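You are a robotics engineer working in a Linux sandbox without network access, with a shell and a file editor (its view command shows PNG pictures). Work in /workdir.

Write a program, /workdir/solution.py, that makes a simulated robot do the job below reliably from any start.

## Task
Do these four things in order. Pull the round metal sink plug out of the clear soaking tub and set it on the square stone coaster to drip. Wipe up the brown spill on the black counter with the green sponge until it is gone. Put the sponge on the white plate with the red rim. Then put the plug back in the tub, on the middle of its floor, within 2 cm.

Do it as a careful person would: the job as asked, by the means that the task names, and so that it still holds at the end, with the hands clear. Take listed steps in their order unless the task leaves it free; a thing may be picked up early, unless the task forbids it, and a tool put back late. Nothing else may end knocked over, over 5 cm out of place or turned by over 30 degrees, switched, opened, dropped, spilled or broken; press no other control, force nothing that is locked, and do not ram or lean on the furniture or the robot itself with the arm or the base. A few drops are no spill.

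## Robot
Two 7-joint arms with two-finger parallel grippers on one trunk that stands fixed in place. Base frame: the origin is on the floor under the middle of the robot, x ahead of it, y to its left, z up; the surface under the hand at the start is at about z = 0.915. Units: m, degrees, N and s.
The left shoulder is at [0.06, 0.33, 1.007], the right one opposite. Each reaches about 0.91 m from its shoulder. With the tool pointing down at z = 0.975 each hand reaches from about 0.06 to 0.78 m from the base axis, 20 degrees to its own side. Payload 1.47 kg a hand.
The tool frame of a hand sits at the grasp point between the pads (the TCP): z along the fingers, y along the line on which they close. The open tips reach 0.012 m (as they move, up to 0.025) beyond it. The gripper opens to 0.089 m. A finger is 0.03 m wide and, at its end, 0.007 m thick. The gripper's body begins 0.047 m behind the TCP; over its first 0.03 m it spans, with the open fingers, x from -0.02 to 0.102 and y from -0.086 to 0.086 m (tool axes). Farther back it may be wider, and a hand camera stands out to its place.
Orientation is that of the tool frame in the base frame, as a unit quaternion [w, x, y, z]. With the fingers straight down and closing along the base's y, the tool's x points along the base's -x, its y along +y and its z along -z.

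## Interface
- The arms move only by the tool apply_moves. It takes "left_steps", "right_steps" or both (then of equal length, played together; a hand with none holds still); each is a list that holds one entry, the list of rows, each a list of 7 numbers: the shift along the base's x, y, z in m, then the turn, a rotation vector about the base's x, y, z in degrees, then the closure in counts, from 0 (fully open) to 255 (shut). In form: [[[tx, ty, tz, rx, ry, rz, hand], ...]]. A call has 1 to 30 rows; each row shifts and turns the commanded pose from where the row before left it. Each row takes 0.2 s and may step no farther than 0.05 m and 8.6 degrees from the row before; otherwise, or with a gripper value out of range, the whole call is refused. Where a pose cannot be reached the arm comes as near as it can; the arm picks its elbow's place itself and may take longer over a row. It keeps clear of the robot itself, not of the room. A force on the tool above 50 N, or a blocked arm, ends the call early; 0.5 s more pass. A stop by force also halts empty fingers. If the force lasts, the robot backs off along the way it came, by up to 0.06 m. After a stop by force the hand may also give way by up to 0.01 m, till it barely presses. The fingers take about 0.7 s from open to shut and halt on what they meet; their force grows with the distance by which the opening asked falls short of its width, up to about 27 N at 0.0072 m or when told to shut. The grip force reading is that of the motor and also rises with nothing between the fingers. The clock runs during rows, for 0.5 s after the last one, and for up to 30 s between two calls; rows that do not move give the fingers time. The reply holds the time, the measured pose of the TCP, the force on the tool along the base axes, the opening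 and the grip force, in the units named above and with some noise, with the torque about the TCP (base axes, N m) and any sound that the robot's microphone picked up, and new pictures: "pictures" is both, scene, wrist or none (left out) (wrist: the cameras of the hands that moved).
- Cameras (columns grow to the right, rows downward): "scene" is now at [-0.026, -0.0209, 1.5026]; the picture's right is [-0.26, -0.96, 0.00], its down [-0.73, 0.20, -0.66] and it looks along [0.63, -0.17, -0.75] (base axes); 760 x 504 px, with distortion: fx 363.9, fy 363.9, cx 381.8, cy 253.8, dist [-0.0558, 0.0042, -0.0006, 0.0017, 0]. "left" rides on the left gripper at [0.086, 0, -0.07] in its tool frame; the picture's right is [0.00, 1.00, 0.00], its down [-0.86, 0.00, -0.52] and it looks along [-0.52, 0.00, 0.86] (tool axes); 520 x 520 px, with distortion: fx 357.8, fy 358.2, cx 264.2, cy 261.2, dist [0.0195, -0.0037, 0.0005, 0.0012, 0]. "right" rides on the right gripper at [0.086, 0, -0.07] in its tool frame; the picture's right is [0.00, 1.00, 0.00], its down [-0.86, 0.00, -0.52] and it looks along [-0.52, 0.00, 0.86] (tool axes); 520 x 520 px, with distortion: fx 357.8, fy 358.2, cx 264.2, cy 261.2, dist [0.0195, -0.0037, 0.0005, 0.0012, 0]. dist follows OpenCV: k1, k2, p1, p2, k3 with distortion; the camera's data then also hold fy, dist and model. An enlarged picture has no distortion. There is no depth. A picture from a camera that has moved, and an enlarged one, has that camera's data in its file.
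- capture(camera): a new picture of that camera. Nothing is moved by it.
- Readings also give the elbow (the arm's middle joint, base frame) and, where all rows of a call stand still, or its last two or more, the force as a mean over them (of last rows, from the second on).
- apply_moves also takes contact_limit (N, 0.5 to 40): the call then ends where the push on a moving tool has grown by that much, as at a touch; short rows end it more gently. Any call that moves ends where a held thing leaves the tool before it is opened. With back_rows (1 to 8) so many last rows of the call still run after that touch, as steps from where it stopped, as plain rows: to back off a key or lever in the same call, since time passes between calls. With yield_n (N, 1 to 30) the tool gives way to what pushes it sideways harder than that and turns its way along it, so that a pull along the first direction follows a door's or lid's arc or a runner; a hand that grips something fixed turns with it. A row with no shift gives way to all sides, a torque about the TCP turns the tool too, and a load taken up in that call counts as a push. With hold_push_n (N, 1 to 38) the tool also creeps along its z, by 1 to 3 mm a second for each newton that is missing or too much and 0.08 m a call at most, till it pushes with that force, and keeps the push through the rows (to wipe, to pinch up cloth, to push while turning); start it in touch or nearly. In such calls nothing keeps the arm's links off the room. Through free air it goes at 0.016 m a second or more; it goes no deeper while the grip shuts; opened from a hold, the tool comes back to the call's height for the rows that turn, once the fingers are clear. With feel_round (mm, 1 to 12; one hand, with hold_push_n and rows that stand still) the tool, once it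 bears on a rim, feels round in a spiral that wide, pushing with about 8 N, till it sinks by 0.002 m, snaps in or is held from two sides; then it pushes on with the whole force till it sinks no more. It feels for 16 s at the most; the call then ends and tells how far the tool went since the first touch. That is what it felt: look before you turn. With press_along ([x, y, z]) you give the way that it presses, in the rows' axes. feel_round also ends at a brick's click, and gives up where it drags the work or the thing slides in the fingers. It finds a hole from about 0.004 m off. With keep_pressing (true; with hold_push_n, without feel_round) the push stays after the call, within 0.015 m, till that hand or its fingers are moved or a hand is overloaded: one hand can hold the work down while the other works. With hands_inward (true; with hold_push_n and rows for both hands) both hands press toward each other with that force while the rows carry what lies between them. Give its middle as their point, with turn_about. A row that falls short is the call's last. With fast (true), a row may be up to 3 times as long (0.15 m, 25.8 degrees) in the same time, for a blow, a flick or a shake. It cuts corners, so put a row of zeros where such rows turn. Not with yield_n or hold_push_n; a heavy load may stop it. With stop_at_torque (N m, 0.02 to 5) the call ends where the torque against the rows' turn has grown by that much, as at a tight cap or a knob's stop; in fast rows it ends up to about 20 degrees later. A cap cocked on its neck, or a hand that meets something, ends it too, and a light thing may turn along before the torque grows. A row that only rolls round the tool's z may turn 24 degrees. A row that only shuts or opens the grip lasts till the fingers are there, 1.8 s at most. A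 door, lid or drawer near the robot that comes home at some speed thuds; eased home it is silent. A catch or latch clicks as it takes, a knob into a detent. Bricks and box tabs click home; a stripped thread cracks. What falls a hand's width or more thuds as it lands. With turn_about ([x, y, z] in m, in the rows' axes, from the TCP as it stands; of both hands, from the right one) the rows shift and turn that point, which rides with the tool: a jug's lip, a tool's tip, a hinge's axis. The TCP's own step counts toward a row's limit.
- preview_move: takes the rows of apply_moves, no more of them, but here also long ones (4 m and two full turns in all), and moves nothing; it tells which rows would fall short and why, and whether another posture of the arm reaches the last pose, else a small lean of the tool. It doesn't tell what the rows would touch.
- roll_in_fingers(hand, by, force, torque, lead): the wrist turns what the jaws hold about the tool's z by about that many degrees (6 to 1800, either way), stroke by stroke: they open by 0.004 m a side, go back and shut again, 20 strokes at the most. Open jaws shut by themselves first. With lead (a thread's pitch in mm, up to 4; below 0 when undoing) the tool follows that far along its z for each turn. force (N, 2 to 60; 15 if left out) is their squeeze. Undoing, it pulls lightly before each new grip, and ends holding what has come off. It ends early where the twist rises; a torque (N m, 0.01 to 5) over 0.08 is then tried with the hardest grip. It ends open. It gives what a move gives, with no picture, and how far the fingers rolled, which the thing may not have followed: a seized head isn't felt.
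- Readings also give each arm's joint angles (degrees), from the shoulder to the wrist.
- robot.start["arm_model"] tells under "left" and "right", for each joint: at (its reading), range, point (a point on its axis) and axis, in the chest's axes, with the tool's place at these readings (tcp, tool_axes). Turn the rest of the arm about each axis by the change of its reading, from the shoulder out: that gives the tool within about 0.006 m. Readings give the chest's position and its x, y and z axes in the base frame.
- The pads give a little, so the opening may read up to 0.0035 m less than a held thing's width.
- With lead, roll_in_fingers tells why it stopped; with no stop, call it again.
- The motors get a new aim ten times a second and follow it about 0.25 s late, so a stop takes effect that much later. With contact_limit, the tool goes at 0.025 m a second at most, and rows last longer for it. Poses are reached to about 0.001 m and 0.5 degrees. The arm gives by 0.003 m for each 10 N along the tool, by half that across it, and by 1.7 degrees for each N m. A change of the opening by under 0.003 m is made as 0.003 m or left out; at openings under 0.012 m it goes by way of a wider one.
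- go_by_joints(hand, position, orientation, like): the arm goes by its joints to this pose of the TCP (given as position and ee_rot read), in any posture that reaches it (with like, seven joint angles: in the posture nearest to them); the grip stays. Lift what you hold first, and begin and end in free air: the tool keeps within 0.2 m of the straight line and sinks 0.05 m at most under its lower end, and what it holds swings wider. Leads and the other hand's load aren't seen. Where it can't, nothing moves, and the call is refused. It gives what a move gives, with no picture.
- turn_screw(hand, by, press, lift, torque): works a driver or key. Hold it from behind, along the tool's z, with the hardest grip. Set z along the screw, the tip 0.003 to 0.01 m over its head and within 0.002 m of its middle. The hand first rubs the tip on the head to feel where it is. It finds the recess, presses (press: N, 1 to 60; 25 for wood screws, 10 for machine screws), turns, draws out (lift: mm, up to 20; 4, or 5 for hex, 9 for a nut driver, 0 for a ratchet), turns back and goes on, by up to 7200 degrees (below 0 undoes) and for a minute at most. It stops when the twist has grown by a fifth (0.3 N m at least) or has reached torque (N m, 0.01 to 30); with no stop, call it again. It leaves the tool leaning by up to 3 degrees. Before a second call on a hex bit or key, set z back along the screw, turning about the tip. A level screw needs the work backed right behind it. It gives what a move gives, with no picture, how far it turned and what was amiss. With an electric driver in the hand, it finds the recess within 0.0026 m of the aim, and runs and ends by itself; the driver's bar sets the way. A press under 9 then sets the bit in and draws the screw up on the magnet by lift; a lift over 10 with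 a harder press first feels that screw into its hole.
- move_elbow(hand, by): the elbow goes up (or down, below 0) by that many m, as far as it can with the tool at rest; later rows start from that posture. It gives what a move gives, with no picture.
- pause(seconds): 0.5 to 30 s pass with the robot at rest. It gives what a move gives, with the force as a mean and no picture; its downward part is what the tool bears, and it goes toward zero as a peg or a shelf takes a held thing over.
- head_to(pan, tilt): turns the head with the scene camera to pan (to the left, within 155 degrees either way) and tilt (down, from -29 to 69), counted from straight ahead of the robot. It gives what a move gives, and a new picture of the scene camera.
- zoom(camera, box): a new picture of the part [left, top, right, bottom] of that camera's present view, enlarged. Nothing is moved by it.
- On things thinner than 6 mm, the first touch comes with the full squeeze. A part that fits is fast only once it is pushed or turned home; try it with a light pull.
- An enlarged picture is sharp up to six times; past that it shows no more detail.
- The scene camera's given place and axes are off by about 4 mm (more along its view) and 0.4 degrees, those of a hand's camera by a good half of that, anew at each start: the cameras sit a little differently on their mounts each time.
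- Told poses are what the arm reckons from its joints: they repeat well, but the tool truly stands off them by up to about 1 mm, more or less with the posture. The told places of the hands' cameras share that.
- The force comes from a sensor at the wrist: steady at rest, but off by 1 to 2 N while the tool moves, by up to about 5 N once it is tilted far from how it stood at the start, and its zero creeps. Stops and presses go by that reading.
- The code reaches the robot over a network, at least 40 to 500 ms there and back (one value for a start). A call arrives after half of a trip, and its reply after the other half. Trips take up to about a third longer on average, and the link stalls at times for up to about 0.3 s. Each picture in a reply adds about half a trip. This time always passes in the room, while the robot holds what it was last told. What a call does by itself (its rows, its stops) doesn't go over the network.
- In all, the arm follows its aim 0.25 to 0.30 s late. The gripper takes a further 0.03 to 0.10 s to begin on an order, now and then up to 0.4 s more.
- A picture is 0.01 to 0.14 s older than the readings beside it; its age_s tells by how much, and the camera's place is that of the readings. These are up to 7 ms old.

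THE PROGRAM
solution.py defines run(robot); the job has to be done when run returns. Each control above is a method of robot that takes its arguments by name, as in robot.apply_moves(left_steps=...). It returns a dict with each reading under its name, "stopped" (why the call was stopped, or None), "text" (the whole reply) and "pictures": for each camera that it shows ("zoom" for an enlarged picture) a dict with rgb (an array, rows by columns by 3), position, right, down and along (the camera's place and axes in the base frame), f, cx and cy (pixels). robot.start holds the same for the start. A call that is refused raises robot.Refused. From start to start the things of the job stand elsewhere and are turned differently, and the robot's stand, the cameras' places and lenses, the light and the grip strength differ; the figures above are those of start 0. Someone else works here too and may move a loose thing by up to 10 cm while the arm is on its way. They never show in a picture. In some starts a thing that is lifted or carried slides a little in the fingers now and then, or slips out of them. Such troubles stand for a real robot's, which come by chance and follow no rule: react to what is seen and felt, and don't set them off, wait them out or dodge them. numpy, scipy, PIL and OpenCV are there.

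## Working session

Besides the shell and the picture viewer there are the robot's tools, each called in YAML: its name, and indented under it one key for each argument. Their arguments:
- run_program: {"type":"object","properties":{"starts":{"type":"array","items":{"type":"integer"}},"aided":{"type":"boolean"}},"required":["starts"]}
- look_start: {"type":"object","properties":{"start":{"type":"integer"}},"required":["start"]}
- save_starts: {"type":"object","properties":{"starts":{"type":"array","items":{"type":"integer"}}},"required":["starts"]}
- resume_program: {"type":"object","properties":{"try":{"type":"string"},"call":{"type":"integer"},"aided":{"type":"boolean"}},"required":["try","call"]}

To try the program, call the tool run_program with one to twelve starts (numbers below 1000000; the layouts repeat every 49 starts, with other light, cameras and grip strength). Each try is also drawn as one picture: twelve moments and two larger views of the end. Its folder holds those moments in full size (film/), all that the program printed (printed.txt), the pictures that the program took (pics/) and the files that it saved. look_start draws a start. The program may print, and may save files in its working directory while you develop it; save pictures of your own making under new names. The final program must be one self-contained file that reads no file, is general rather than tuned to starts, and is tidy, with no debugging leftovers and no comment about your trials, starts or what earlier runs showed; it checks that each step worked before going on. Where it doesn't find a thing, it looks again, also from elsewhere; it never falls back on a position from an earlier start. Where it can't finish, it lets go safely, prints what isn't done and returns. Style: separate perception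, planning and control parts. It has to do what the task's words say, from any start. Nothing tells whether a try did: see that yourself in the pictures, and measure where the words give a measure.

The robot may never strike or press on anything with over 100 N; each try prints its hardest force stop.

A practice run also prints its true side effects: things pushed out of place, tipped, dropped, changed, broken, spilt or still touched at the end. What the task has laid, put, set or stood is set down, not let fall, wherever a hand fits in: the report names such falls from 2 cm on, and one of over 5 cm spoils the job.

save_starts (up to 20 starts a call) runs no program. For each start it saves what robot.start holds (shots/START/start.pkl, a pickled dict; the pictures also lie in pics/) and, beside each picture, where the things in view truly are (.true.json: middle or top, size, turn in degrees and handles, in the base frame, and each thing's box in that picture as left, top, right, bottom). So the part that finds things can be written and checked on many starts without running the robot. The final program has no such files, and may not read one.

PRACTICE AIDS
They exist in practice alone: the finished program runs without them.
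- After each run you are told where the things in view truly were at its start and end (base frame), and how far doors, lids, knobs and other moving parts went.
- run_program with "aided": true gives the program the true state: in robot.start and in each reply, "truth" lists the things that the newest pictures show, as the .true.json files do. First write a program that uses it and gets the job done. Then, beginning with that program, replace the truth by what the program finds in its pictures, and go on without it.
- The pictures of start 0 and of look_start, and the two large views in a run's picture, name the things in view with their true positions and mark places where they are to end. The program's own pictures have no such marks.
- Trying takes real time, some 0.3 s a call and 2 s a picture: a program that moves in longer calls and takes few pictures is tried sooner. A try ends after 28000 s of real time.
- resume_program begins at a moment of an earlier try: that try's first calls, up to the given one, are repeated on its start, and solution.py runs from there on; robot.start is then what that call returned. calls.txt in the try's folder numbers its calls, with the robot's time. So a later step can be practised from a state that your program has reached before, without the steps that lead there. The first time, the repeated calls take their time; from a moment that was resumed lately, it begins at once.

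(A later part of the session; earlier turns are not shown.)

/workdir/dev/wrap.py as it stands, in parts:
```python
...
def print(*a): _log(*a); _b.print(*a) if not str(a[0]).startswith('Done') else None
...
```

```bash
cd /workdir; cat src/p3_ctrl.py; cat dev/exp_wall.py
```

```text
# ======================================================================================
# Control
# ======================================================================================

TRAVEL_Z = 1.05                 # an empty hand passes over everything at this height
PARKED = {"left": Pose(np.array([0.20, 0.58, 1.23]), 0.0), "right": Pose(np.array([0.20, -0.60, 1.23]), 0.0)}
SPONGE_GRIP = 0.040
WIPE_FORCE, DRAG_FORCE = 6.0, 4.0
ATTEMPTS, WIPE_ROUNDS = 15, 6


class Setback(Exception):
    """Something went wrong that a fresh look and another attempt may put right."""


class Lost(Setback):
    """A thing is not where it was thought to be."""

    def __init__(self, name):
        super().__init__(f"the {name} is not where it was last seen")
        self.name = name


class Stuck(Exception):
    """The job cannot go on."""


class Arms:
    """Turns poses into rows, and keeps the newest readings."""

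    def __init__(self, robot):
        self.robot = robot
        self.readings = robot.start
        self.closure = {"left": 0, "right": 0}

    def read(self, hand, name):
        return self.readings[f"{hand}_{name}"]

    def pose(self, hand):
        position = np.array(self.read(hand, "position"))
        w, x, y, z = self.read(hand, "ee_rot")
        axes = Rotation.from_quat([x, y, z, w]).as_matrix()
        along = axes[:, 2]
        lean = unit(bearing(along)) * np.degrees(np.arctan2(np.hypot(*along[:2]), -along[2]))
        side = Pose(position, 0.0, lean).axes.T @ axes[:, 0]
        twist = self.read(hand, "joint angles")[6] * SIDE[hand]
        return Pose(position, nearest_turn(-bearing(side), outward(hand, position) + twist), lean)

    def rows(self, hand, poses, step, least=1):
        rows, last = [], self.pose(hand)
        for goal in poses:
            turn = abs(goal.facing - last.facing) + np.linalg.norm(goal.lean - last.lean)
            count = int(np.ceil(max(np.linalg.norm(goal.position - last.position) / step, turn / 8.0, least)))
            stages = [last.toward(goal, k / count) for k in range(count + 1)]
            for a, b in zip(stages, stages[1:]):
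                spin = Rotation.from_matrix(b.axes @ a.axes.T).as_rotvec(degrees=True)
                rows.append([*(b.position - a.position).tolist(), *spin.tolist(), self.closure[hand]])
            last = goal
        return rows

    def play(self, rows, **options):
        """Runs the rows of one or both hands; returns why they were stopped, or None."""
        for first in range(0, max(map(len, rows.values())), 30):
            steps = {f"{hand}_steps": [rows[hand][first:first + 30]] for hand in rows}
            self.readings = self.robot.apply_moves(**steps, **options)
            if self.readings["stopped"]:
                break
        return self.readings["stopped"]

    def move(self, hand, poses, step=0.04):
        """A move through free air."""
        stopped = self.play({hand: self.rows(hand, poses, step)})
        if stopped or np.linalg.norm(self.pose(hand).position - poses[-1].position) > 0.012:
            raise Setback(f"the {hand} hand did not arrive: {stopped or 'out of reach'}")

    def feel(self, hand, pose, force):
        """A slow move that ends at a touch; returns how far it fell short of the pose."""
        self.play({hand: self.rows(hand, [pose], 0.003)}, contact_limit=force)
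        return float(np.linalg.norm(self.pose(hand).position - pose.position))

    def rub(self, hand, poses, force):
        """Follows the poses' x and y while pressing down; returns why it was stopped, or None."""
        rows = [[row[0], row[1], 0, 0, 0, 0, row[6]] for row in self.rows(hand, poses, 0.05)]
        return self.play({hand: rows}, hold_push_n=force)

    def drag(self, hand, poses, force):
        """Follows the poses while pressing straight down; returns why it was stopped, or None."""
        return self.play({hand: self.rows(hand, poses, 0.012)}, hold_push_n=force, press_along=[0, 0, -1])

    def aim_fingers(self, hand, opening):
        self.closure[hand] = int(round(255 * np.clip(1 - opening / FULL_OPENING, 0, 1)))

    def grip(self, hand, opening):
        self.aim_fingers(hand, opening)
        self.play({hand: [[0, 0, 0, 0, 0, 0, self.closure[hand]]] * 2})

    def travel(self, hand, goal):
        """Takes an empty hand to the goal, over the top of everything."""
        here = self.pose(hand)
        way = [goal]
        if distance(here.position, goal.position) > 0.04 or abs(here.facing - goal.facing) > 20:
            ends = [end.backed(max(0.0, TRAVEL_Z - end.position[2]) / -end.axes[2, 2]) for end in (here, goal)]
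            way = ends + way
        self.move(hand, [leaned_to_reach(hand, pose) for pose in way])

    def is_parked(self, hand):
        return np.linalg.norm(self.pose(hand).position - PARKED[hand].position) < 0.02

    def park(self, hand):
        if not self.is_parked(hand):
            here = self.pose(hand)
            lifted = leaned_to_reach(hand, here.backed(max(0.0, 1.12 - here.position[2])))
            self.move(hand, [lifted, PARKED[hand]])

    def park_both(self):
        """Swings both hands apart at once, from the poses that they start in."""
        count = max(len(self.rows(hand, [PARKED[hand]], 0.04)) for hand in PARKED)
        self.play({hand: self.rows(hand, [PARKED[hand]], 0.04, count) for hand in PARKED})


class Cameras:
    """Takes views, with the robot's own parts and its load marked as blockers."""

    def __init__(self, robot, arms):
        self.robot, self.arms = robot, arms
        self.pictures = dict(robot.start["pictures"])
        self.gains = {camera: white_balance(View(picture, self.blockers(camera, None)))
                      for camera, picture in self.pictures.items()}
        self.head_errors = []
        self.depth_errors = {hand: [] for hand in SIDE}
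        self.mounts = {}
        for hand in SIDE:
            pose, picture = arms.pose(hand), self.pictures[hand]
            self.mounts[hand] = {key: np.asarray(picture[key]) @ pose.axes for key in ("right", "down", "along")}
            self.mounts[hand]["position"] = pose.to_tool(picture["position"])

    def turn_head(self, pan, tilt):
        self.pictures["scene"] = self.robot.head_to(pan=pan, tilt=tilt)["pictures"]["scene"]
        return self.view("scene", self.pictures["scene"], None)

    def blockers(self, camera, load):
        found = []
        for hand in SIDE:
            pose = self.arms.pose(hand)
            found += [pose.to_base(finger) for finger in finger_points(self.arms.read(hand, "gripper_width"))]
            if load and load.hand == hand:
                found.append(pose.to_base(load.foot + 1.15 * (load.hull - load.foot)))
            if camera == "scene":
                joints = [SHOULDER[hand], np.array(self.arms.read(hand, "elbow")),
                          pose.backed(WRIST_BACK).position, pose.backed(0.08).position]
                ball = 0.085 * np.vstack([np.eye(3), -np.eye(3)])
                found += [np.vstack([a + ball, b + ball]) for a, b in zip(joints, joints[1:])]
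        return found

    def compare(self, by_head, by_hand):
        """Learns the head camera's error from a place that a hand's camera has seen from close by."""
        if distance(by_head, by_hand) < 0.028:
            self.head_errors.append([*(by_hand - by_head), 0.0])

    def gauge(self, hand, view, thing):
        """Learns the error of a hand's camera along its view from the size of a thing."""
        self.depth_errors[hand].append(depth_error(view, thing))

    def view(self, camera, picture, load):
        if camera == "scene":
            offset = np.median(self.head_errors or [0.0], axis=0)
        else:
            offset = np.median(self.depth_errors[camera] or [0.0]) * np.asarray(picture["along"])
        balanced = {**picture, "rgb": np.minimum(picture["rgb"] * self.gains[camera], 255)}
        return View(balanced, self.blockers(camera, load), offset)

    def whole(self, camera, load=None):
        return self.view(camera, self.robot.capture(camera=camera)["pictures"][camera], load)

    def close_up(self, camera, xy, half, load=None):
        """An enlarged view of the counter round xy."""
        lens = dict(self.pictures[camera])
        if camera in self.mounts:
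            pose = self.arms.pose(camera)
            lens.update({key: pose.axes @ axis for key, axis in self.mounts[camera].items()})
            lens["position"] += pose.position
        ring = [np.asarray(xy) + half * unit(angle) for angle in range(0, 360, 30)]
        pixels = project(lens, prism(ring, COUNTER_Z, COUNTER_Z + 0.04), distort=False)
        size = np.array(lens["rgb"].shape[1::-1])
        pixels = np.clip(pixels[np.isfinite(pixels).all(axis=1)], 0, size)
        if len(pixels) == 0 or np.ptp(pixels, axis=0).min() < 20:
            return self.whole(camera, load)
        frame = [int(edge) for edge in (*pixels.min(axis=0), *pixels.max(axis=0))]
        return self.view(camera, self.robot.zoom(camera=camera, box=frame)["pictures"]["zoom"], load)


def vantage(hand, xy, height):
    """A pose from which the hand's camera looks straight down on xy, where there is least glare."""
    facing = outward(hand, xy)
    return Pose(np.array([*(xy - 0.04 * unit(facing)), COUNTER_Z + height]), facing, 24.0 * unit(facing))


class Job:
    def __init__(self, robot):
        self.robot = robot
        self.arms = Arms(robot)
        self.cameras = Cameras(robot, self.arms)
        self.things = {}
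        self.surveyed = {}
        self.load = None
        self.terrain = None
        self.spill = None

    # ---- Finding things ----

    def others(self, *names):
        return [thing for name, thing in self.things.items() if name not in names]

    def spot(self, view, name, near=None, within=0.13):
        """Looks for a thing in a view, at the height of what it stands on."""
        movable = name in ("plug", "sponge")
        foot = support_z(self.others(name), near) if movable and near is not None else COUNTER_Z
        thing = find(view, name, near, within, foot)
        if thing and movable and support_z(self.others(name), thing.xy) != foot:
            thing = find(view, name, thing.xy, 0.015, support_z(self.others(name), thing.xy))
        return thing

    def base_of(self, name):
        """The tub, coaster or plate that the plug or the sponge lies well inside, or None."""
        under = [t.name for t in self.others("plug", "sponge") if t.gap(self.things[name].xy) < -0.02]
        return under[0] if under else None

    def note(self, thing):
        """Takes in a thing's new place; what lies on it has gone along."""
        for name in {"plug", "sponge"} & set(self.things):
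            if self.base_of(name) == thing.name:
                shift = thing.xy - self.things[thing.name].xy
                self.things[name] = replace(self.things[name], xy=self.things[name].xy + shift)
        self.things[thing.name] = thing

    def update(self, hand, view, name):
        """Takes a thing's place from a hand's view, if that shows it."""
        thing = self.spot(view, name, self.things[name].xy)
        if thing:
            self.note(thing)
            self.cameras.gauge(hand, view, thing)
            if name in self.surveyed:
                self.cameras.compare(self.surveyed.pop(name), thing.xy)
        return thing

    def look(self, hand, name, base=None):
        """Finds a thing and its base with the hand's camera; returns how far it is from its last place."""
        last = self.things[name]
        half = max(MODELS[name].radius, 0.085)
        missing = [base, name] if base else [name]
        for take in (lambda: self.cameras.close_up(hand, last.xy, half, self.load),
                     lambda: self.cameras.whole(hand, self.load)):
            view = take()
            while missing and self.update(hand, view, missing[0]):
                missing.pop(0)
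            if not missing:
                return distance(self.things[name].xy, last.xy)
        raise Lost(missing[0])

    def review(self):
        """Notes, from the head, which of the larger things have been moved."""
        view = self.cameras.whole("scene", self.load)
        for name in ("tub", "coaster", "plate", "sponge"):
            thing = find_moved(view, self.things[name]) if name in self.things else None
            if thing:
                self.note(thing)

    def clear_view(self):
        """Takes the hands out of the head's view of the counter; a load stays low over it."""
        for hand in SIDE:
            if self.load and self.load.hand == hand:
                x, y = self.spill.mean(axis=0)
                self.carry(np.array([x - 0.03, SIDE[hand] * (abs(y) + 0.19)]), self.arms.pose(hand).facing)
            else:
                self.arms.park(hand)

    def search_views(self, near=None):
        """Views of the counter: from above a thing's last place, from the head, then from the free hands."""
        if near is not None and not self.load:
            hand = min(SIDE, key=lambda hand: strain(hand, [near], TRAVEL_Z))
            self.use(hand)
            self.arms.travel(hand, vantage(hand, np.clip(near, (0.30, -0.40), (0.70, 0.40)), 0.22))
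            yield self.cameras.whole(hand)
        self.clear_view()
        yield self.cameras.whole("scene", self.load)
        for hand, side in SIDE.items():
            if not (self.load and self.load.hand == hand):
                for x, y in ((0.56, 0.10), (0.38, 0.10), (0.40, 0.32), (0.62, 0.30)):
                    self.arms.travel(hand, vantage(hand, np.array([x, side * y]), 0.26))
                    yield self.cameras.whole(hand, self.load)
                self.arms.park(hand)

    def search(self, name):
        """Looks over the whole counter for a thing."""
        self.things[name].doubt = 0.10
        for view in self.search_views(self.things[name].xy):
            thing = self.spot(view, name)
            if thing:
                self.note(thing)
                return
        if not self.load:
            raise Stuck(f"the {name} is nowhere to be seen")
        self.set_aside({self.load.hand})
        self.search(name)

    def survey(self):
        self.arms.park_both()
        overview = self.cameras.turn_head(0.0, 52.0)
        for name in ("plate", "coaster", "sponge", "tub"):
            self.things[name] = thing = match(overview, name, COUNTER_Z, WORK_LOW, WORK_HIGH)
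            if thing.score >= MODELS[name].least.elsewhere:
                self.surveyed[name] = thing.xy
            else:
                self.search(name)
        tub = self.things["tub"]
        closer = self.cameras.close_up("scene", tub.xy, 0.13)
        self.things["plug"] = self.spot(closer, "plug", tub.xy, 0.05) or replace(tub, name="plug", score=0.0)
        self.spill = self.search_spill(overview)
        self.terrain = map_terrain(overview, self.others(), self.spill)

    def search_spill(self, overview):
        """Looks from straight above at each brown patch within reach, till one proves to be a puddle."""
< truncated lines 323-340 >
...# ---- Taking, carrying and setting down ----

    def use(self, hand):
        self.arms.park("right" if hand == "left" else "left")

    def close_in(self, hand, name, grasp_for):
        """Brings the open hand near a thing in two stages, looking again at each; returns the grasp."""
        self.use(hand)
        for _ in range(4):
            self.arms.travel(hand, grasp_for(self.things[name]).backed(0.11))
            if self.look(hand, name, self.base_of(name)) > 0.025:
                continue
            self.arms.travel(hand, grasp_for(self.things[name]).backed(0.05))
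            if self.look(hand, name) < 0.012:
                grasp = grasp_for(self.things[name])
                self.arms.travel(hand, grasp.backed(0.05))
                return grasp
        raise Lost(name)

    def holding(self):
        hand = self.load.hand
        opening = self.arms.read(hand, "gripper_width")
        if self.load.name == "plug":
            return 0.012 < opening < 0.030
        return self.arms.read(hand, "finger_force") > 2.5

    def unload(self):
        """Notes the load as lying under the hand."""
        load, self.load = self.load, None
        pose = self.arms.pose(load.hand)
        xy = load.place(pose)[0]
        self.things[load.name] = Thing(load.name, xy, pose.facing, support_z(self.others(), xy))
        return load

    def check_load(self):
        if self.load and not self.holding():
            raise Setback(f"the {self.unload().name} is not in the fingers")

    def take(self, hand, name, grasp, opening):
        short = self.arms.feel(hand, grasp, 4.0)
        if short > 0.012:
            raise Setback(f"the fingers met something above the {name}")
        if self.arms.readings["stopped"]:
            self.arms.move(hand, [self.arms.pose(hand).backed(0.002)])
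        moved = find_moved(self.cameras.whole(hand), self.things[name]) if name == "sponge" else None
        if moved and moved.score > 0.7:
            self.note(moved)
            raise Setback("the sponge does not lie between the fingers")
        self.arms.grip(hand, opening)
        self.load = Load.taken(hand, self.things.pop(name), self.arms.pose(hand))
        self.check_load()

    def take_plug(self, goal):
        z = COUNTER_Z + 0.042
        hand = min(SIDE, key=lambda hand: strain(hand, [self.things["plug"].xy, goal], z))
        self.arms.aim_fingers(hand, PLUG_OPENING)

        def grasp_for(plug):
            lean = max(lean_needed(hand, xy, z + 0.01) for xy in (plug.xy, goal))
            return plug_grasp(hand, plug, lean, self.things["tub"])

        grasp = self.close_in(hand, "plug", grasp_for)
        if rim_room(grasp, self.things["tub"]) < 0.006:
            self.arms.grip(hand, NARROW_OPENING)
        self.take(hand, "plug", grasp, 0.0)

    def take_sponge(self, goal, slack):
        """Takes the sponge with plumb fingers, in a hand that gets to the goal with at most `slack` of lean.

        Where no hand can do both, the sponge is first slid to, or set down at, a place between.
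        """
        z = COUNTER_Z + 0.034
        for _ in range(5):
            xy = self.things["sponge"].xy
            able = [hand for hand in SIDE if lean_needed(hand, goal, z + 0.01) <= slack]
            carrier = min(able or SIDE, key=lambda hand: strain(hand, [xy, goal], z))
            hand = carrier if lean_needed(carrier, xy, z) < 4 else min(SIDE, key=lambda h: strain(h, [xy], z))
            self.arms.aim_fingers(hand, FULL_OPENING)
            grasp = self.close_in(hand, "sponge", lambda sponge: sponge_approach(hand, sponge))
            if too_far_to_grasp(hand, self.things["sponge"]):
                self.draw_in(hand, grasp)
                continue
            self.take(hand, "sponge", grasp, SPONGE_GRIP)
            if hand == carrier and np.linalg.norm(grasp.lean) < 4.5:
                return
            self.set_aside({hand, carrier})
        raise Setback("the sponge could not be brought within easy reach")

    def place_for(self, name, hands, near):
        spot = free_spot(self.terrain, self.others(name), self.spill, near, hands)
        if spot is None:
            raise Stuck("there is no free place on the counter")
        return spot

    def draw_in(self, hand, press):
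        """Slides the sponge, with the fingertips on its top, to a place where the hand can grasp it."""
        sponge = self.things["sponge"]
        spot = self.place_for("sponge", {hand}, sponge.xy)
        route = plan_route(self.terrain, self.others("sponge"), SPONGE_RADIUS, sponge.xy, spot)
        self.arms.grip(hand, NARROW_OPENING)
        self.arms.move(hand, [leaned_to_reach(hand, press.raised(0.012))], 0.02)
        self.arms.feel(hand, press.raised(-0.012), 3.0)
        if not self.arms.readings["stopped"]:
            raise Setback("the fingertips did not meet the sponge")
        stopped = self.arms.drag(hand, [sponge_press(hand, xy) for xy in resampled(route[:, :2], 0.012)], DRAG_FORCE)
        if stopped:
            raise Setback(f"the sliding was stopped: {stopped}")
        self.note(replace(sponge, xy=spot))
        self.arms.move(hand, [leaned_to_reach(hand, self.arms.pose(hand).backed(0.05))], 0.02)

    def set_aside(self, hands):
        pose = self.arms.pose(self.load.hand)
        spot = self.place_for(self.load.name, hands, self.load.place(pose)[0])
        turn = outward(self.load.hand, spot) - outward(self.load.hand, pose.position)
        self.carry(spot, pose.facing + turn)
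        self.set_down(spot, COUNTER_Z)

    def carry(self, goal, facing):
        """Takes the load over the goal, as low as is safe."""
        load = self.load
        here = self.arms.pose(load.hand)
        start, lowest = load.place(here)
        route = plan_route(self.terrain, self.others(), load.radius, start, goal)
        route = np.vstack([route[:-1:4], route[-1:]])
        facings = np.linspace(here.facing, facing, len(route))
        poses = [load.pose_at(point[:2], point[2], turn) for point, turn in zip(route, facings)]
        try:
            if route[0, 2] > lowest + 0.003:
                self.arms.move(load.hand, poses[:1], 0.015)
                self.check_load()
            self.arms.move(load.hand, poses[1:], 0.025)
        finally:
            self.check_load()

    def set_down(self, xy, z):
        """Lowers the load till it rests at height z, lets go and backs off."""
        load, hand = self.load, self.load.hand
        facing = self.arms.pose(hand).facing
        self.arms.feel(hand, load.pose_at(xy, z - 0.012, facing), 3.0)
        self.check_load()
        pose = self.arms.pose(hand)
        if load.place(pose)[1] > z + 0.025:
            raise Setback(f"the {load.name} met something on its way down")
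        self.release()

    def release(self):
        load = self.unload()
        self.arms.grip(load.hand, PLUG_OPENING if load.name == "plug" else FULL_OPENING)
        self.arms.move(load.hand, [leaned_to_reach(load.hand, self.arms.pose(load.hand).backed(0.11))], 0.02)

    def deliver(self, base, tolerance):
        """Sets the load on the middle of the coaster, plate or tub, and sees that it is there."""
        name, hand = self.load.name, self.load.hand
        self.review()
        for _ in range(4):
            goal = self.things[base].xy
            self.carry(goal, outward(hand, goal))
            if self.look(hand, base) < 0.02:
                break
        else:
            raise Lost(base)
        goal = self.things[base].xy
        self.carry(goal, self.arms.pose(hand).facing)
        self.set_down(goal, support_z(self.others(), goal))
        self.look(hand, name, base)
        off = distance(self.things[name].xy, self.things[base].xy)
        if off > tolerance:
            raise Setback(f"the {name} lies {100 * off:.1f} cm from the middle of the {base}")

    def persist(self, attempt):
        """Repeats an attempt till it goes through, searching for whatever gets lost."""
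        missing = None
        for _ in range(ATTEMPTS):
            try:
                if missing:
                    self.search(missing)
                    missing = None
                return attempt()
            except Lost as lost:
                print(f"Looking again: {lost}.")
                missing = lost.name
            except Setback as setback:
                print(f"Trying again: {setback}.")
        raise Stuck("too many attempts failed")

    # ---- The four steps ----

    def put_plug(self, base, tolerance):
        def attempt():
            if not self.load:
                self.take_plug(self.things[base].xy)
            self.deliver(base, tolerance)

        self.persist(attempt)

    def put_sponge(self):
        def attempt():
            goal = self.things["plate"].xy
            if self.load and lean_needed(self.load.hand, goal, COUNTER_Z + 0.044) > 21:
                self.set_aside(set(SIDE))
            if not self.load:
                self.take_sponge(goal, 21)
            self.deliver("plate", 0.03)

        self.persist(attempt)

    def wipe_spill(self):
        mess = Mess(self.spill)

        def attempt():
            if not self.load:
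                self.take_sponge(mess.middle, 0.0)
            while True:
                self.clear_view()
                self.review()
                mess.inspect(self.cameras.close_up("scene", mess.middle, 0.16, self.load), self.others())
                if mess.gone() or mess.rounds == WIPE_ROUNDS:
                    return
                self.wipe_once(mess)

        self.persist(attempt)
        if mess.area(mess.puddles) > 2e-4:
            raise Stuck("some of the spill does not come off")

    def wipe_once(self, mess):
        load, hand, chart = self.load, self.load.hand, mess.chart
        ground = self.terrain.chart.index(chart.xy)
        beyond = np.linalg.norm(chart.xy - SHOULDER[hand][:2], axis=-1) > PLUMB_MOST + SPONGE_SIZE[1] / 2
        low = beyond | (self.terrain.inside[ground] < 0.005)
        tall = self.terrain.clutter[ground]
        for thing in self.others():
            if MODELS[thing.name].height > 0.04:
                tall = tall | (thing.gap(chart.xy) < max(0.008, mess.room_beside(thing)))
            else:
                low = low | (thing.gap(chart.xy) < mess.room_beside(thing))
        mess.dirt[chart.gap_to(low | tall) < 0.006] = 0.0
        ahead = outward(hand, mess.middle)
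        facing = self.arms.pose(hand).facing
        facings = sorted(ahead + np.arange(-90, 90, 10), key=lambda turn: abs(turn - facing))
        wipe = plan_wipe(chart, mess.dirt, low, tall, facings)
        if wipe is None:
            raise Stuck("there is no room to wipe")
        self.carry(wipe.path[0], wipe.facing)
        self.arms.feel(hand, load.pose_at(wipe.path[0], COUNTER_Z - 0.01, wipe.facing), 3.0)
        self.check_load()
        if load.place(self.arms.pose(hand))[1] > COUNTER_Z + 0.010:
            self.release()
            raise Setback("the sponge has sagged in the fingers")
        poses = [load.pose_at(xy, COUNTER_Z, wipe.facing) for xy in resampled(wipe.path, 0.02)[1:]]
        stopped = self.arms.rub(hand, poses, WIPE_FORCE)
        self.check_load()
        if stopped:
            raise Setback(f"the wiping was stopped: {stopped}")
        mess.wiped(wipe)

    def check_result(self):
        """A last look with the hands away; what has been moved since is put right."""
        self.clear_view()
        self.review()
        if distance(self.things["sponge"].xy, self.things["plate"].xy) > 0.04:
            self.put_sponge()
            self.clear_view()
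        view = self.cameras.close_up("scene", self.things["tub"].xy, 0.13)
        tub, plug = (self.spot(view, name, self.things[name].xy, 0.05) for name in ("tub", "plug"))
        if tub and plug and distance(plug.xy, tub.xy) > 0.017:
            self.things["plug"] = plug
            self.put_plug("tub", 0.010)

    # ---- The whole ----

    def let_go(self):
        """Sets down what is held, as gently as can be, and takes the hands away."""
        try:
            if self.load:
                self.set_aside({self.load.hand})
        except (Setback, Stuck, self.robot.Refused):
            if self.load:
                pose = self.arms.pose(self.load.hand)
                self.arms.feel(self.load.hand, pose.raised(COUNTER_Z + 0.02 - pose.position[2]), 3.0)
                self.release()
        for hand in SIDE:
            self.arms.park(hand)

    def work(self):
        steps = [("finding the things", lambda: self.persist(self.survey)),
                 ("setting the plug on the coaster", lambda: self.put_plug("coaster", 0.014)),
                 ("wiping up the spill", self.wipe_spill),
                 ("putting the sponge on the plate", self.put_sponge),
                 ("putting the plug back in the tub", lambda: self.put_plug("tub", 0.010)),
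                 ("checking the result", self.check_result)]
        for number, (title, step) in enumerate(steps):
            try:
                step()
                print(f"Done: {title}.")
            except (Setback, Stuck, self.robot.Refused) as trouble:
                print(f"Not done: {', '.join(title for title, _ in steps[number:])} ({trouble}).")
                break
        try:
            self.let_go()
        except (Setback, self.robot.Refused) as trouble:
            print(f"The hands could not be parked: {trouble}.")


def run(robot):
    Job(robot).work()

_pg = plug_grasp
_FORCE = [0.0]
def plug_grasp(hand, plug, lean, tub): return _pg(hand, plug, max(lean, _FORCE[0]), tub)
def run(robot):
    job = Job(_R(robot)); job.persist(job.survey); A = job.arms
    far = job.things['tub'].xy[0] > 0.6
    cases = [((0, 0.031), 0), ((0.016, 0.029), 0), ((-0.016, 0.029), 0), ((-0.016, -0.029), 0), ((0.016, -0.029), 0)]
    if not far: cases += [((0.008, 0.029), 20)]
    goal = job.things['coaster'].xy
    job.persist(lambda: job.take_plug(goal))
    for d, lean in cases:
        hand = job.load.hand; tub = job.things['tub']; xy = tub.xy + d
        facing = _pg(hand, Thing('plug', xy, 0, 0.919), float(np.linalg.norm(job.load.lean)), tub).facing
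        job.carry(tub.xy, facing)
        A.feel(hand, job.load.pose_at(tub.xy, 0.925, facing), 3.0)
        A.feel(hand, job.load.pose_at(xy, 0.925, facing), 2.0)
        A.feel(hand, job.load.pose_at(xy, 0.912, facing), 3.0)
        job.unload(); A.grip(hand, 0.03); A.move(hand, [leaned_to_reach(hand, A.pose(hand).backed(0.11))], 0.02)
        _FORCE[0] = lean; _log('   INJECT case', d, lean)
        try:
            job.persist(lambda: job.take_plug(goal))
        except Stuck:
            print('FAILED', d, lean); break
        print('took', d, lean, 'z %.4f' % A.pose(job.load.hand).position[2], 'turn %.0f' % (A.pose(job.load.hand).facing - outward(job.load.hand, xy)), 'tub', job.things['tub'].xy.round(3))
    _FORCE[0] = 0
    job.put_plug('coaster', 0.014); job.let_go()
```

```bash
cd /workdir; sed -n 150,260p runs/020_start57/log.txt | cut -c1-170; ls runs/020_start57 runs/020_start57/film; grep -n "Trying\|INJECT\|touch\|FIND v.. plug" runs/020_start82/log.txt | tail -40 | cut -c1-170
```

```text
  #118 t257 l n6  p[0.637, 0.1106, 1.0321] F[0.3, 0.2, -0.4] w0.0203 ff27.8 q4 66 q7 -65 el[0.25, 0.28, 1.23] 
  #119 t261 l n18  p[0.6459, 0.0762, 1.0319] F[0.6, 0.2, -0.6] w0.0203 ff28.2 q4 54 q7 66 el[0.26, 0.24, 1.21] 
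  #120 t267 l n25 {'contact_limit': 3.0} p[0.6432, 0.0735, 0.9591] F[0.3, 0.1, -0.3] w0.0203 ff27.8 q4 70 q7 66 el[0.25, 0.24, 1.22] 
  #121 t270 l n11 {'contact_limit': 2.0} p[0.6285, 0.0462, 0.959] F[0.3, 0.0, -0.2] w0.0203 ff27.9 q4 71 q7 69 el[0.25, 0.23, 1.22] 
  #122 t272 l n5 {'contact_limit': 3.0} p[0.6286, 0.0458, 0.9522] F[0.0, 0.3, 0.4] w0.0203 ff28.1 q4 70 q7 69 el[0.25, 0.23, 1.22] touch
  #123 t273 l n2  p[0.6288, 0.0458, 0.9522] F[1.1, 0.3, 0.2] w0.0301 ff0.0 q4 70 q7 69 el[0.25, 0.23, 1.22] 
  #124 t275 l n6  p[0.6295, 0.046, 1.0618] F[0.2, 0.1, -0.3] w0.0304 ff0.0 q4 45 q7 69 el[0.26, 0.23, 1.2] 
   INJECT case (-0.016, -0.029) 0
  #125 t279 l n20  p[0.1995, 0.5806, 1.2298] F[0.7, -0.3, 0.1] w0.0304 ff0.1 q4 96 q7 -24 el[-0.1, 0.41, 1.25] 
  #126 t285 r n22  p[0.6276, 0.0446, 1.0618] F[-0.5, -0.3, 1.0] w0.0400 ff0.0 q4 44 q7 -4 el[0.27, -0.22, 1.19] 
   truth plug [0.639, 0.103, 0.932] -> [0.633, 0.049, 0.932] tilt 0
   FIND v30 tub near [0.644, 0.075] foot 0.915 -> [0.651, 0.076] yaw 90 score 0.89 err [2, 3] 
   FIND v30 plug near [0.635, 0.046] foot 0.919 -> [0.634, 0.05] yaw 0 score 0.81 err [1, 1] 
  #128 t290 r n9  p[0.6323, 0.0481, 1.0035] F[-0.5, 0.1, 0.2] w0.0400 ff0.1 q4 46 q7 35 el[0.27, -0.21, 1.17] 
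   FIND v31 plug near [0.634, 0.05] foot 0.919 -> [0.633, 0.049] yaw 0 score 0.84 err [0, 0] 
  #130 t291 r n1  p[0.6316, 0.048, 1.0035] F[-0.5, 0.0, 0.4] w0.0400 ff0.1 q4 44 q7 35 el[0.28, -0.21, 1.17] 
  #131 t293 r n2  p[0.6317, 0.048, 1.0033] F[-0.4, 0.0, 0.5] w0.0301 ff0.1 q4 42 q7 35 el[0.28, -0.2, 1.16] 
  #132 t296 r n17 {'contact_limit': 4.0} p[0.6314, 0.0479, 0.9537] F[-0.4, 0.2, 0.5] w0.0301 ff0.1 q4 51 q7 35 el[0.28, -0.21, 1.17] 
  #133 t298 r n2  p[0.6313, 0.0479, 0.9536] F[-0.2, 0.1, 0.4] w0.0209 ff27.8 q4 51 q7 35 el[0.28, -0.21, 1.17] 
took (-0.016, -0.029) 0 z 0.9536 turn -30 tub [0.651 0.076]
  #134 t300 r n6  p[0.6288, 0.047, 1.035] F[-0.4, 0.1, -0.3] w0.0209 ff28.0 q4 46 q7 34 el[0.27, -0.21, 1.19] 
  #135 t302 r n6  p[0.6462, 0.0692, 1.04] F[-0.8, -0.1, 0.3] w0.0209 ff28.0 q4 47 q7 -2 el[0.27, -0.22, 1.18] 
  #136 t307 r n26 {'contact_limit': 3.0} p[0.6484, 0.0721, 0.9619] F[-0.5, 0.4, 0.4] w0.0209 ff27.8 q4 46 q7 -2 el[0.29, -0.2, 1.15] 
  #137 t310 r n12 {'contact_limit': 2.0} p[0.6641, 0.0438, 0.9613] F[-0.6, 0.0, 0.7] w0.0209 ff27.9 q4 46 q7 -4 el[0.29, -0.22, 1.15] 
  #138 t312 r n5 {'contact_limit': 3.0} p[0.6647, 0.043, 0.9546] F[-0.2, 0.0, 0.4] w0.0209 ff28.3 q4 47 q7 -3 el[0.3, -0.22, 1.15] touch
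  #139 t313 r n2  p[0.6647, 0.043, 0.9548] F[-0.3, 0.0, 0.6] w0.0304 ff0.0 q4 47 q7 -3 el[0.3, -0.22, 1.15] 
  #140 t315 r n6  p[0.6555, 0.0345, 1.0648] F[-0.6, -0.1, 0.5] w0.0304 ff0.1 q4 42 q7 -4 el[0.28, -0.22, 1.18] 
   INJECT case (0.016, -0.029) 0
  #141 t320 r n22  p[0.2004, -0.6006, 1.2305] F[0.0, 0.4, 0.1] w0.0304 ff0.1 q4 96 q7 -48 el[-0.04, -0.31, 1.29] 
  #142 t325 l n21  p[0.6669, 0.0466, 1.0629] F[0.4, -0.1, 0.2] w0.0403 ff0.0 q4 46 q7 69 el[0.27, 0.23, 1.2] 
   truth plug [0.633, 0.049, 0.932] -> [0.667, 0.045, 0.932] tilt 0
   FIND v32 tub near [0.651, 0.076] foot 0.915 -> [0.648, 0.071] yaw 88 score 0.88 err [-2, -2] 
   FIND v32 plug near [0.664, 0.041] foot 0.919 -> [0.662, 0.04] yaw 0 score 0.74 err [-5, -5] 
  #144 t329 l n2  p[0.6624, 0.0398, 1.0025] F[0.0, 0.1, -0.2] w0.0403 ff0.0 q4 44 q7 69 el[0.28, 0.22, 1.17] 
   FIND v33 plug near [0.662, 0.04] foot 0.919 -> [0.661, 0.04] yaw 0 score 0.73 err [-6, -5] 
  #146 t330 l n1  p[0.6607, 0.0392, 1.0022] F[0.5, 0.2, -0.1] w0.0403 ff0.0 q4 45 q7 70 el[0.28, 0.22, 1.17] 
  #147 t331 l n2  p[0.6609, 0.0396, 1.0023] F[0.3, -0.1, -0.4] w0.0304 ff0.1 q4 46 q7 69 el[0.28, 0.22, 1.18] 
  #148 t335 l n17 {'contact_limit': 4.0} p[0.6607, 0.0394, 0.9534] F[0.2, 0.3, 0.1] w0.0304 ff0.0 q4 56 q7 69 el[0.28, 0.22, 1.18] 
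  #149 t336 l n2  p[0.6608, 0.0394, 0.9532] F[0.3, 0.2, 0.0] w0.0203 ff28.0 q4 56 q7 69 el[0.28, 0.22, 1.18] 
took (0.016, -0.029) 0 z 0.9532 turn 69 tub [0.648 0.071]
   FIND v34 coaster near [0.262, 0.143] foot 0.915 -> [0.269, 0.146] yaw 64 score 0.93 err [-3, 2] 
   FIND v34 plate near [0.322, -0.108] foot 0.915 -> [0.33, -0.105] yaw 0 score 0.85 err [-3, 5] 
  #151 t339 l n6  p[0.6596, 0.0409, 1.0348] F[0.6, 0.2, -0.4] w0.0203 ff27.9 q4 47 q7 69 el[0.27, 0.23, 1.19] 
  #152 t346 l n30  p[0.2638, 0.1423, 0.9815] F[0.5, 0.0, -0.7] w0.0203 ff28.0 q4 149 q7 1 el[-0.06, 0.42, 1.27] 
  #153 t346 l n1  p[0.2607, 0.1426, 0.9821] F[0.4, 0.1, -0.2] w0.0203 ff27.9 q4 149 q7 -2 el[-0.06, 0.43, 1.26] 
   truth plug [0.667, 0.044, 0.933] -> [0.267, 0.136, 0.962] tilt 0
   FIND v35 coaster near [0.262, 0.143] foot 0.915 -> [0.268, 0.146] yaw 64 score 0.77 err [-4, 2] 
  #155 t348 l n1  p[0.2677, 0.1459, 0.9831] F[0.1, 0.1, -0.7] w0.0203 ff27.8 q4 149 q7 -2 el[-0.06, 0.42, 1.26] 
  #156 t351 l n13 {'contact_limit': 3.0} p[0.2677, 0.1459, 0.9579] F[0.2, 0.2, 0.6] w0.0200 ff28.3 q4 152 q7 -2 el[-0.05, 0.42, 1.27] touch
  #157 t352 l n2  p[0.2677, 0.1459, 0.9579] F[0.3, 0.0, 0.2] w0.0396 ff0.1 q4 152 q7 -2 el[-0.05, 0.42, 1.27] 
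  #158 t354 l n6  p[0.2665, 0.1465, 1.0674] F[0.4, 0.3, -0.1] w0.0396 ff0.2 q4 135 q7 -3 el[-0.06, 0.42, 1.26] 
   truth plug [0.267, 0.136, 0.962] -> [0.275, 0.14, 0.937] tilt 0
   FIND v36 coaster near [0.268, 0.146] foot 0.915 -> [0.268, 0.148] yaw 64 score 0.94 err [-4, 4] 
   FIND v36 plug near [0.268, 0.147] foot 0.924 -> [0.268, 0.143] yaw 0 score 0.58 err [-7, 3] 
  #160 t358 l n14  p[0.2004, 0.5794, 1.231] F[0.5, -0.4, -0.5] w0.0396 ff0.1 q4 95 q7 -19 el[-0.1, 0.44, 1.24] 
runs/020_start57:
calls.txt
film
film.png
log.txt
pics
printed.txt
solution.py
view001.pkl
view002.pkl
view003.pkl
view004.pkl
view005.pkl
view006.pkl
view007.pkl
view008.pkl
view009.pkl
view010.pkl
view011.pkl
view012.pkl
view013.pkl
view014.pkl
view015.pkl
view016.pkl
view017.pkl
view018.pkl
view019.pkl
view020.pkl
view021.pkl
view022.pkl
view023.pkl
view024.pkl
view025.pkl
view026.pkl
view027.pkl
view028.pkl
view029.pkl
view030.pkl
view031.pkl
view032.pkl
view033.pkl
view034.pkl
view035.pkl
view036.pkl

runs/020_start57/film:
00_0s.png
01_12s.png
02_39s.png
03_59s.png
04_91s.png
05_114s.png
06_146s.png
07_171s.png
08_218s.png
09_261s.png
10_330s.png
11_359s.png
27:  #22 t65 l n5 {'contact_limit': 3.0} p[0.7296, 0.1064, 0.9546] F[0.0, -0.3, 0.4] w0.0201 ff27.4 q4 43 q7 -46 el[0.31, 0.26, 1.15] touch
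30:   INJECT case (0, 0.031) 0
46:  #37 t102 l n5 {'contact_limit': 3.0} p[0.7428, 0.1042, 0.9571] F[-0.7, -0.3, 0.6] w0.0201 ff27.6 q4 46 q7 -67 el[0.31, 0.27, 1.15] touch
49:   INJECT case (0.016, 0.029) 0
53:   FIND v10 plug near [0.748, 0.102] foot 0.919 -> [0.749, 0.102] yaw 0 score 0.81 err [3, 4] 
55:   FIND v11 plug near [0.749, 0.102] foot 0.919 -> [0.748, 0.103] yaw 0 score 0.72 err [2, 5] 
65:  #52 t141 l n5 {'contact_limit': 3.0} p[0.7143, 0.1012, 0.9567] F[-0.6, -0.6, -0.2] w0.0207 ff27.5 q4 45 q7 24 el[0.3, 0.23, 1.15] touch
68:   INJECT case (-0.016, 0.029) 0
72:   FIND v12 plug near [0.712, 0.102] foot 0.919 -> [0.717, 0.104] yaw 0 score 0.78 err [-5, 0] 
74:   FIND v13 plug near [0.717, 0.104] foot 0.919 -> [0.724, 0.11] yaw 0 score 0.73 err [2, 6] 
84:  #67 t183 l n5 {'contact_limit': 3.0} p[0.7088, 0.0432, 0.9557] F[-0.4, 0.1, 0.0] w0.0213 ff28.1 q4 46 q7 23 el[0.29, 0.22, 1.15] touch
87:   INJECT case (-0.016, -0.029) 0
91:   FIND v14 plug near [0.714, 0.042] foot 0.919 -> [0.713, 0.043] yaw 0 score 0.77 err [-4, -1] 
93:   FIND v15 plug near [0.713, 0.043] foot 0.919 -> [0.712, 0.044] yaw 0 score 0.80 err [-5, 0] 
103:  #82 t221 l n5 {'contact_limit': 3.0} p[0.7407, 0.0439, 0.9555] F[-0.2, -0.2, -0.3] w0.0207 ff27.9 q4 48 q7 -20 el[0.31, 0.25, 1.15] touch
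106:   INJECT case (0.016, -0.029) 0
110:   FIND v16 plug near [0.745, 0.04] foot 0.919 -> [0.744, 0.034] yaw 0 score 0.72 err [-4, -5] 
112:   FIND v17 plug near [0.744, 0.034] foot 0.919 -> [0.751, 0.043] yaw 0 score 0.64 err [3, 4] 
115:   FIND v18 plug near [0.751, 0.049] foot 0.919 -> [0.745, 0.041] yaw 0 score 0.79 err [-3, 2] 
117:   FIND v19 plug near [0.745, 0.041] foot 0.919 -> [0.751, 0.043] yaw 0 score 0.64 err [3, 4] 
120:  #95 t259 l n17 {'contact_limit': 4.0} p[0.7447, 0.0468, 0.9707] F[-0.5, -0.3, 0.1] w0.0296 ff0.0 q4 50 q7 -18 el[0.3, 0.24, 1.16] touch
121:Trying again: the fingers met something above the plug.
124:   FIND v20 plug near [0.752, 0.044] foot 0.919 -> [0.747, 0.043] yaw 0 score 0.80 err [-2, 3] 
126:   FIND v21 plug near [0.747, 0.043] foot 0.919 -> [0.752, 0.045] yaw 0 score 0.64 err [3, 5] 
129:  #102 t278 l n17 {'contact_limit': 4.0} p[0.7464, 0.0467, 0.968] F[-0.3, -0.1, -0.1] w0.0296 ff0.2 q4 50 q7 21 el[0.3, 0.24, 1.16] touch
132:Trying again: the plug is not in the fingers.
135:   FIND v22 plug near [0.75, 0.041] foot 0.919 -> [0.746, 0.041] yaw 0 score 0.79 err [-4, -1] 
137:   FIND v23 plug near [0.746, 0.041] foot 0.919 -> [0.748, 0.045] yaw 0 score 0.72 err [-2, 3] 
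150:  #118 t316 l n13 {'contact_limit': 3.0} p[0.4587, 0.0579, 0.9628] F[-0.1, -0.2, 0.2] w0.0213 ff28.0 q4 128 q7 -8 el[0.08, 0.31, 1.3] touch
155:   FIND v26 plug near [0.463, 0.057] foot 0.924 -> [0.459, 0.056] yaw 0 score 0.56 err [-4, 2] 
```

```bash
cd /workdir; sed -n 318,345p src/p3_ctrl.py; cat dev/wrap.py; cat dev/build.sh
```

```text
        self.spill = self.search_spill(overview)
        self.terrain = map_terrain(overview, self.others(), self.spill)

    def search_spill(self, overview):
        """Looks from straight above at each brown patch within reach, till one proves to be a puddle."""
        chart, tried = Chart(WORK_LOW, WORK_HIGH, 0.003), []
        for view in chain([overview], self.search_views()):
            for patch in find_patches(view, chart, self.others()):
                effort, hand = min((strain(hand, [patch.middle], COUNTER_Z + 0.03), hand) for hand in SIDE)
                if effort > 0 or any(distance(patch.middle, xy) < 0.02 for xy in tried):
                    continue
                tried.append(patch.middle)
                self.use(hand)
                self.arms.travel(hand, vantage(hand, patch.middle, 0.18))
                below = find_patches(self.cameras.whole(hand), Chart.around(patch.middle, 0.15, 0.002), self.others())
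                for puddle in filter(Patch.is_puddle, below):
                    if view is overview:
                        self.cameras.compare(patch.middle, puddle.middle)
                    return puddle.points
                self.arms.park(hand)
        raise Stuck("the spill is nowhere to be seen")

    # ---- Taking, carrying and setting down ----

    def use(self, hand):
        self.arms.park("right" if hand == "left" else "left")

    def close_in(self, hand, name, grasp_for):


# ---- development wrapper ----
import pickle as _pk, os as _os, time as _time
import builtins as _b
_LOG = open('log.txt', 'w', buffering=1)
def _log(*a): _b.print(*a, file=_LOG)
def print(*a): _log(*a); _b.print(*a) if not str(a[0]).startswith('Done') else None
_TN = {'plug': 'plug', 'tub': 'soak tub', 'coaster': 'travertine coaster', 'sponge': 'green sponge', 'plate': 'side plate'}
_S = {'truth': {}, 'n': 0, 'clock': 0, 'views': 0}
class _R:
    def __init__(s, r): s._r = r; s.start = r.start; s.Refused = r.Refused; s._note(r.start)
    def _note(s, rep):
        if rep.get('pictures') and 'truth' in rep:
            _S['now'] = {t['name']: t for t in rep['truth']}
            for t in rep['truth']:
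                n = t['name']
                if (t.get('centre') or t.get('top')) and not n.startswith(('pecan in', 'orange')):
                    o = _S['truth'].get(n); c = t.get('centre') or t.get('top')
                    if o and distance(c, o.get('centre') or o.get('top')) > 0.004:
                        _log('   TRUTH moved' if n not in ('plug', 'green sponge') else '   truth', n, o.get('centre') or o.get('top'), '->', c, 'tilt', t.get('tilt'))
                    _S['truth'][n] = t
    def __getattr__(s, name):
        f = getattr(s._r, name)
        def g(**k):
            rep = f(**k); _S['n'] += 1; s._note(rep); _S['clock'] = rep.get('clock', _S['clock'])
            if name == 'apply_moves':
                h = 'left' if 'left_steps' in k else 'right'
                st = rep['stopped']
                _log('  #%d t%.0f %s n%d %s p%s F%s w%.4f ff%.1f q4 %.0f q7 %.0f el%s %s' % (_S['n'], rep['clock'], h[0], len(k[h + '_steps'][0]), {a: b for a, b in k.items() if 'steps' not in a} or '', rep[h + '_position'], rep[h + '_force'], rep[h + '_gripper_width'], rep[h + '_finger_force'], rep[h + '_joint angles'][3], rep[h + '_joint angles'][6], np.round(rep[h + '_elbow'], 2).tolist(), 'touch' if st and 'as much as was asked' in st else ('STOP ' + st if st else '')))
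                for line in rep['text'].split('\n'):
                    if 'sound' in line or 'heard' in line or 'short' in line: _log('   NOTE', line)
            return rep
        return g
_cview = Cameras.view
def _vi(self, camera, picture, load):
    v = _cview(self, camera, picture, load); _S['views'] += 1; v.id = _S['views']
    _pk.dump({'camera': camera, 'told': picture['position'], 'pic': {k: x for k, x in v.camera.items() if k != 'rgb'}, 'png': cv2.imencode('.png', np.round(v.rgb).astype(np.uint8)[:, :, ::-1])[1], 'gains': self.gains[camera], 'blockers': list(v.blockers), 'truth': dict(_S['truth']), 'now': list(_S.get('now', {})), 'call': _S['n']}, open('view%03d.pkl' % v.id, 'wb'))
    return v
Cameras.view = _vi
_find = find; _match = match
def match(*a):
    t = _match(*a); _S.setdefault('tried', []).append(t)
    if a[0].id == 1:
        T = _S['truth'].get(_TN[t.name]); _log('   SURVEY %s %s score %.2f %s' % (t.name, np.round(t.xy, 3).tolist(), t.score, 'err %s' % np.round((t.xy - (T.get('centre') or T.get('top'))[:2]) * 1000).astype(int).tolist() if T else ''))
    return t
def find(view, name, near=None, within=0.13, foot=COUNTER_Z):
    _S['tried'] = []; r = _find(view, name, near, within, foot); t = r or _S['tried'][0]
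    T = _S['truth'].get(_TN[name]); e = ''
    if T:
        c = T.get('centre') or T.get('top'); e = 'err %s%s' % (np.round((t.xy - c[:2]) * 1000).astype(int).tolist(), '' if _TN[name] in _S.get('now', {}) else ' (old)')
        if T.get('tilt'): e += ' TILT %s' % T['tilt']
    _log('   FIND v%d %s near %s foot %.3f -> %s yaw %.0f score %.2f %s %s' % (view.id, name, None if near is None else np.round(near, 3).tolist(), foot, np.round(t.xy, 3).tolist(), t.yaw, t.score, e, ('WEAK' if len(_S['tried']) > 1 else '') if r else 'MISS'))
    return r
_insp = Mess.inspect
def _in(self, view, things):
    pre = self.dirt.max(); _insp(self, view, things)
    _log('   MESS v%d round %d predicted %.4f puddles %d dirt %.3f cells %d' % (view.id, self.rounds, pre, self.puddles.sum(), self.dirt.max(), (self.dirt > 0.01).sum()))
    im = self.last[0].copy(); im2 = im.copy(); im2[self.dirt > 0.01] = (0, 0, 255); im2[self.dirt > 0.029] = (0, 255, 0); im2[self.dirt > 0.09] = (255, 255, 0); im2[self.puddles] = (255, 0, 0)
    cv2.imwrite('mess%d.png' % self.rounds, np.hstack([im, im2])[::-1, ::-1, ::-1].astype(np.uint8))
Mess.inspect = _in
_pw = plan_wipe
def plan_wipe(*a):
    t = _time.time(); w = _pw(*a)
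    if w: _log('   WIPE facing %.0f length %.2f left %.3f  (%.1fs)' % (w.facing, np.linalg.norm(np.diff(w.path, axis=0), axis=1).sum(), w.left.max(), _time.time() - t))
    return w
def run(robot):
    job = Job(_R(robot)); _log('   GAINS', {k: g.round(2).tolist() for k, g in job.cameras.gains.items()}); _inject(job); job.work(); _log('   HEAD', np.round(job.cameras.head_errors, 3).tolist(), {h: np.round(np.array(e) * 1000).astype(int).tolist() for h, e in job.cameras.depth_errors.items()})
    if job.spill is not None and not job.load:
        job.arms.aim_fingers('left', FULL_OPENING)
        job.arms.travel('left', vantage('left', job.spill.mean(axis=0), 0.18)); v = job.cameras.whole('left')
        cv2.imwrite('after.png', v.rgb[:, :, ::-1].astype(np.uint8)); job.arms.park('left')

_fm = find_moved
def find_moved(view, last):
    t = _fm(view, last)
    if t: _log('   REVIEW v%d %s %s -> %s' % (view.id, last.name, np.round(last.xy, 3), np.round(t.xy, 3)))
    return t

def _inject(job): pass
#!/bin/bash
cd /workdir; cat src/p[0-9]_*.py > dev/prog.py
if [ "$1" = dev ]; then cat dev/prog.py dev/wrap.py > solution.py; fi
if [ "$1" = inject ]; then cat dev/prog.py dev/wrap.py dev/inject.py > solution.py; echo "_SALT = $2; _P = dict($3)" >> solution.py; fi
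if [ "$1" = final ]; then cp dev/prog.py solution.py; fi
```

View /workdir/runs/020_start57/film.png

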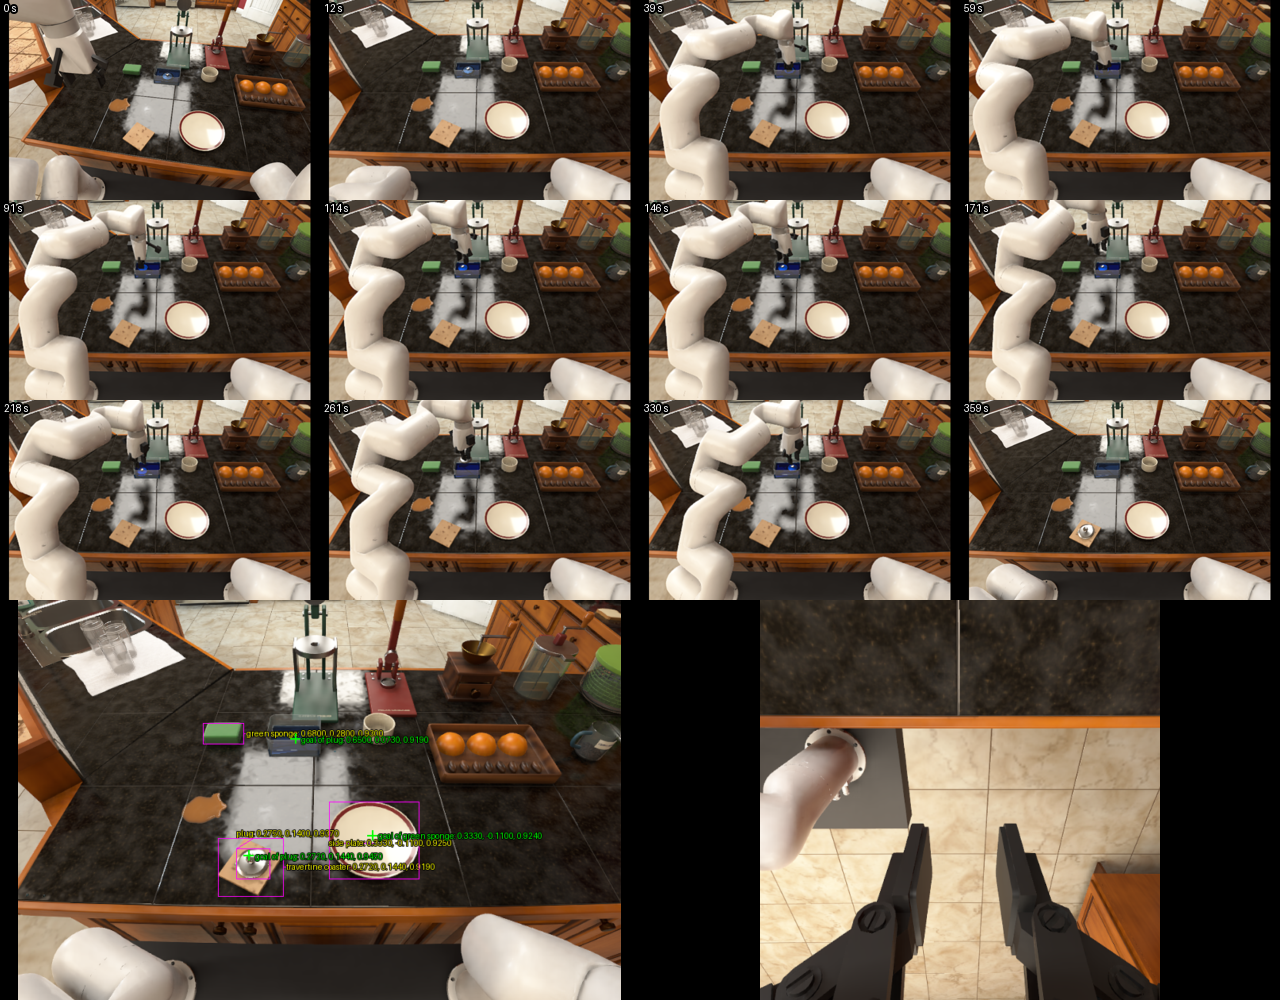

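```bash
cd /workdir; python3 -c "
import cv2,numpy as np
a=cv2.imread('runs/020_start57/film/01_12s.png');b=cv2.imread('runs/020_start57/film/11_359s.png');print(a.shape,b.shape)
h,w=a.shape[:2]
c=lambda im: cv2.resize(im[int(h*.2):int(h*.8),int(w*.28):int(w*.62)],None,fx=2.4,fy=2.4,interpolation=cv2.INTER_CUBIC)
cv2.imwrite('dev/m1.png',np.hstack([c(a),c(b)]))
"; grep -n "TRUTH\|NOTE" runs/020_start*/log.txt | head -20
```

```text
(400, 640, 3) (400, 640, 3)
```

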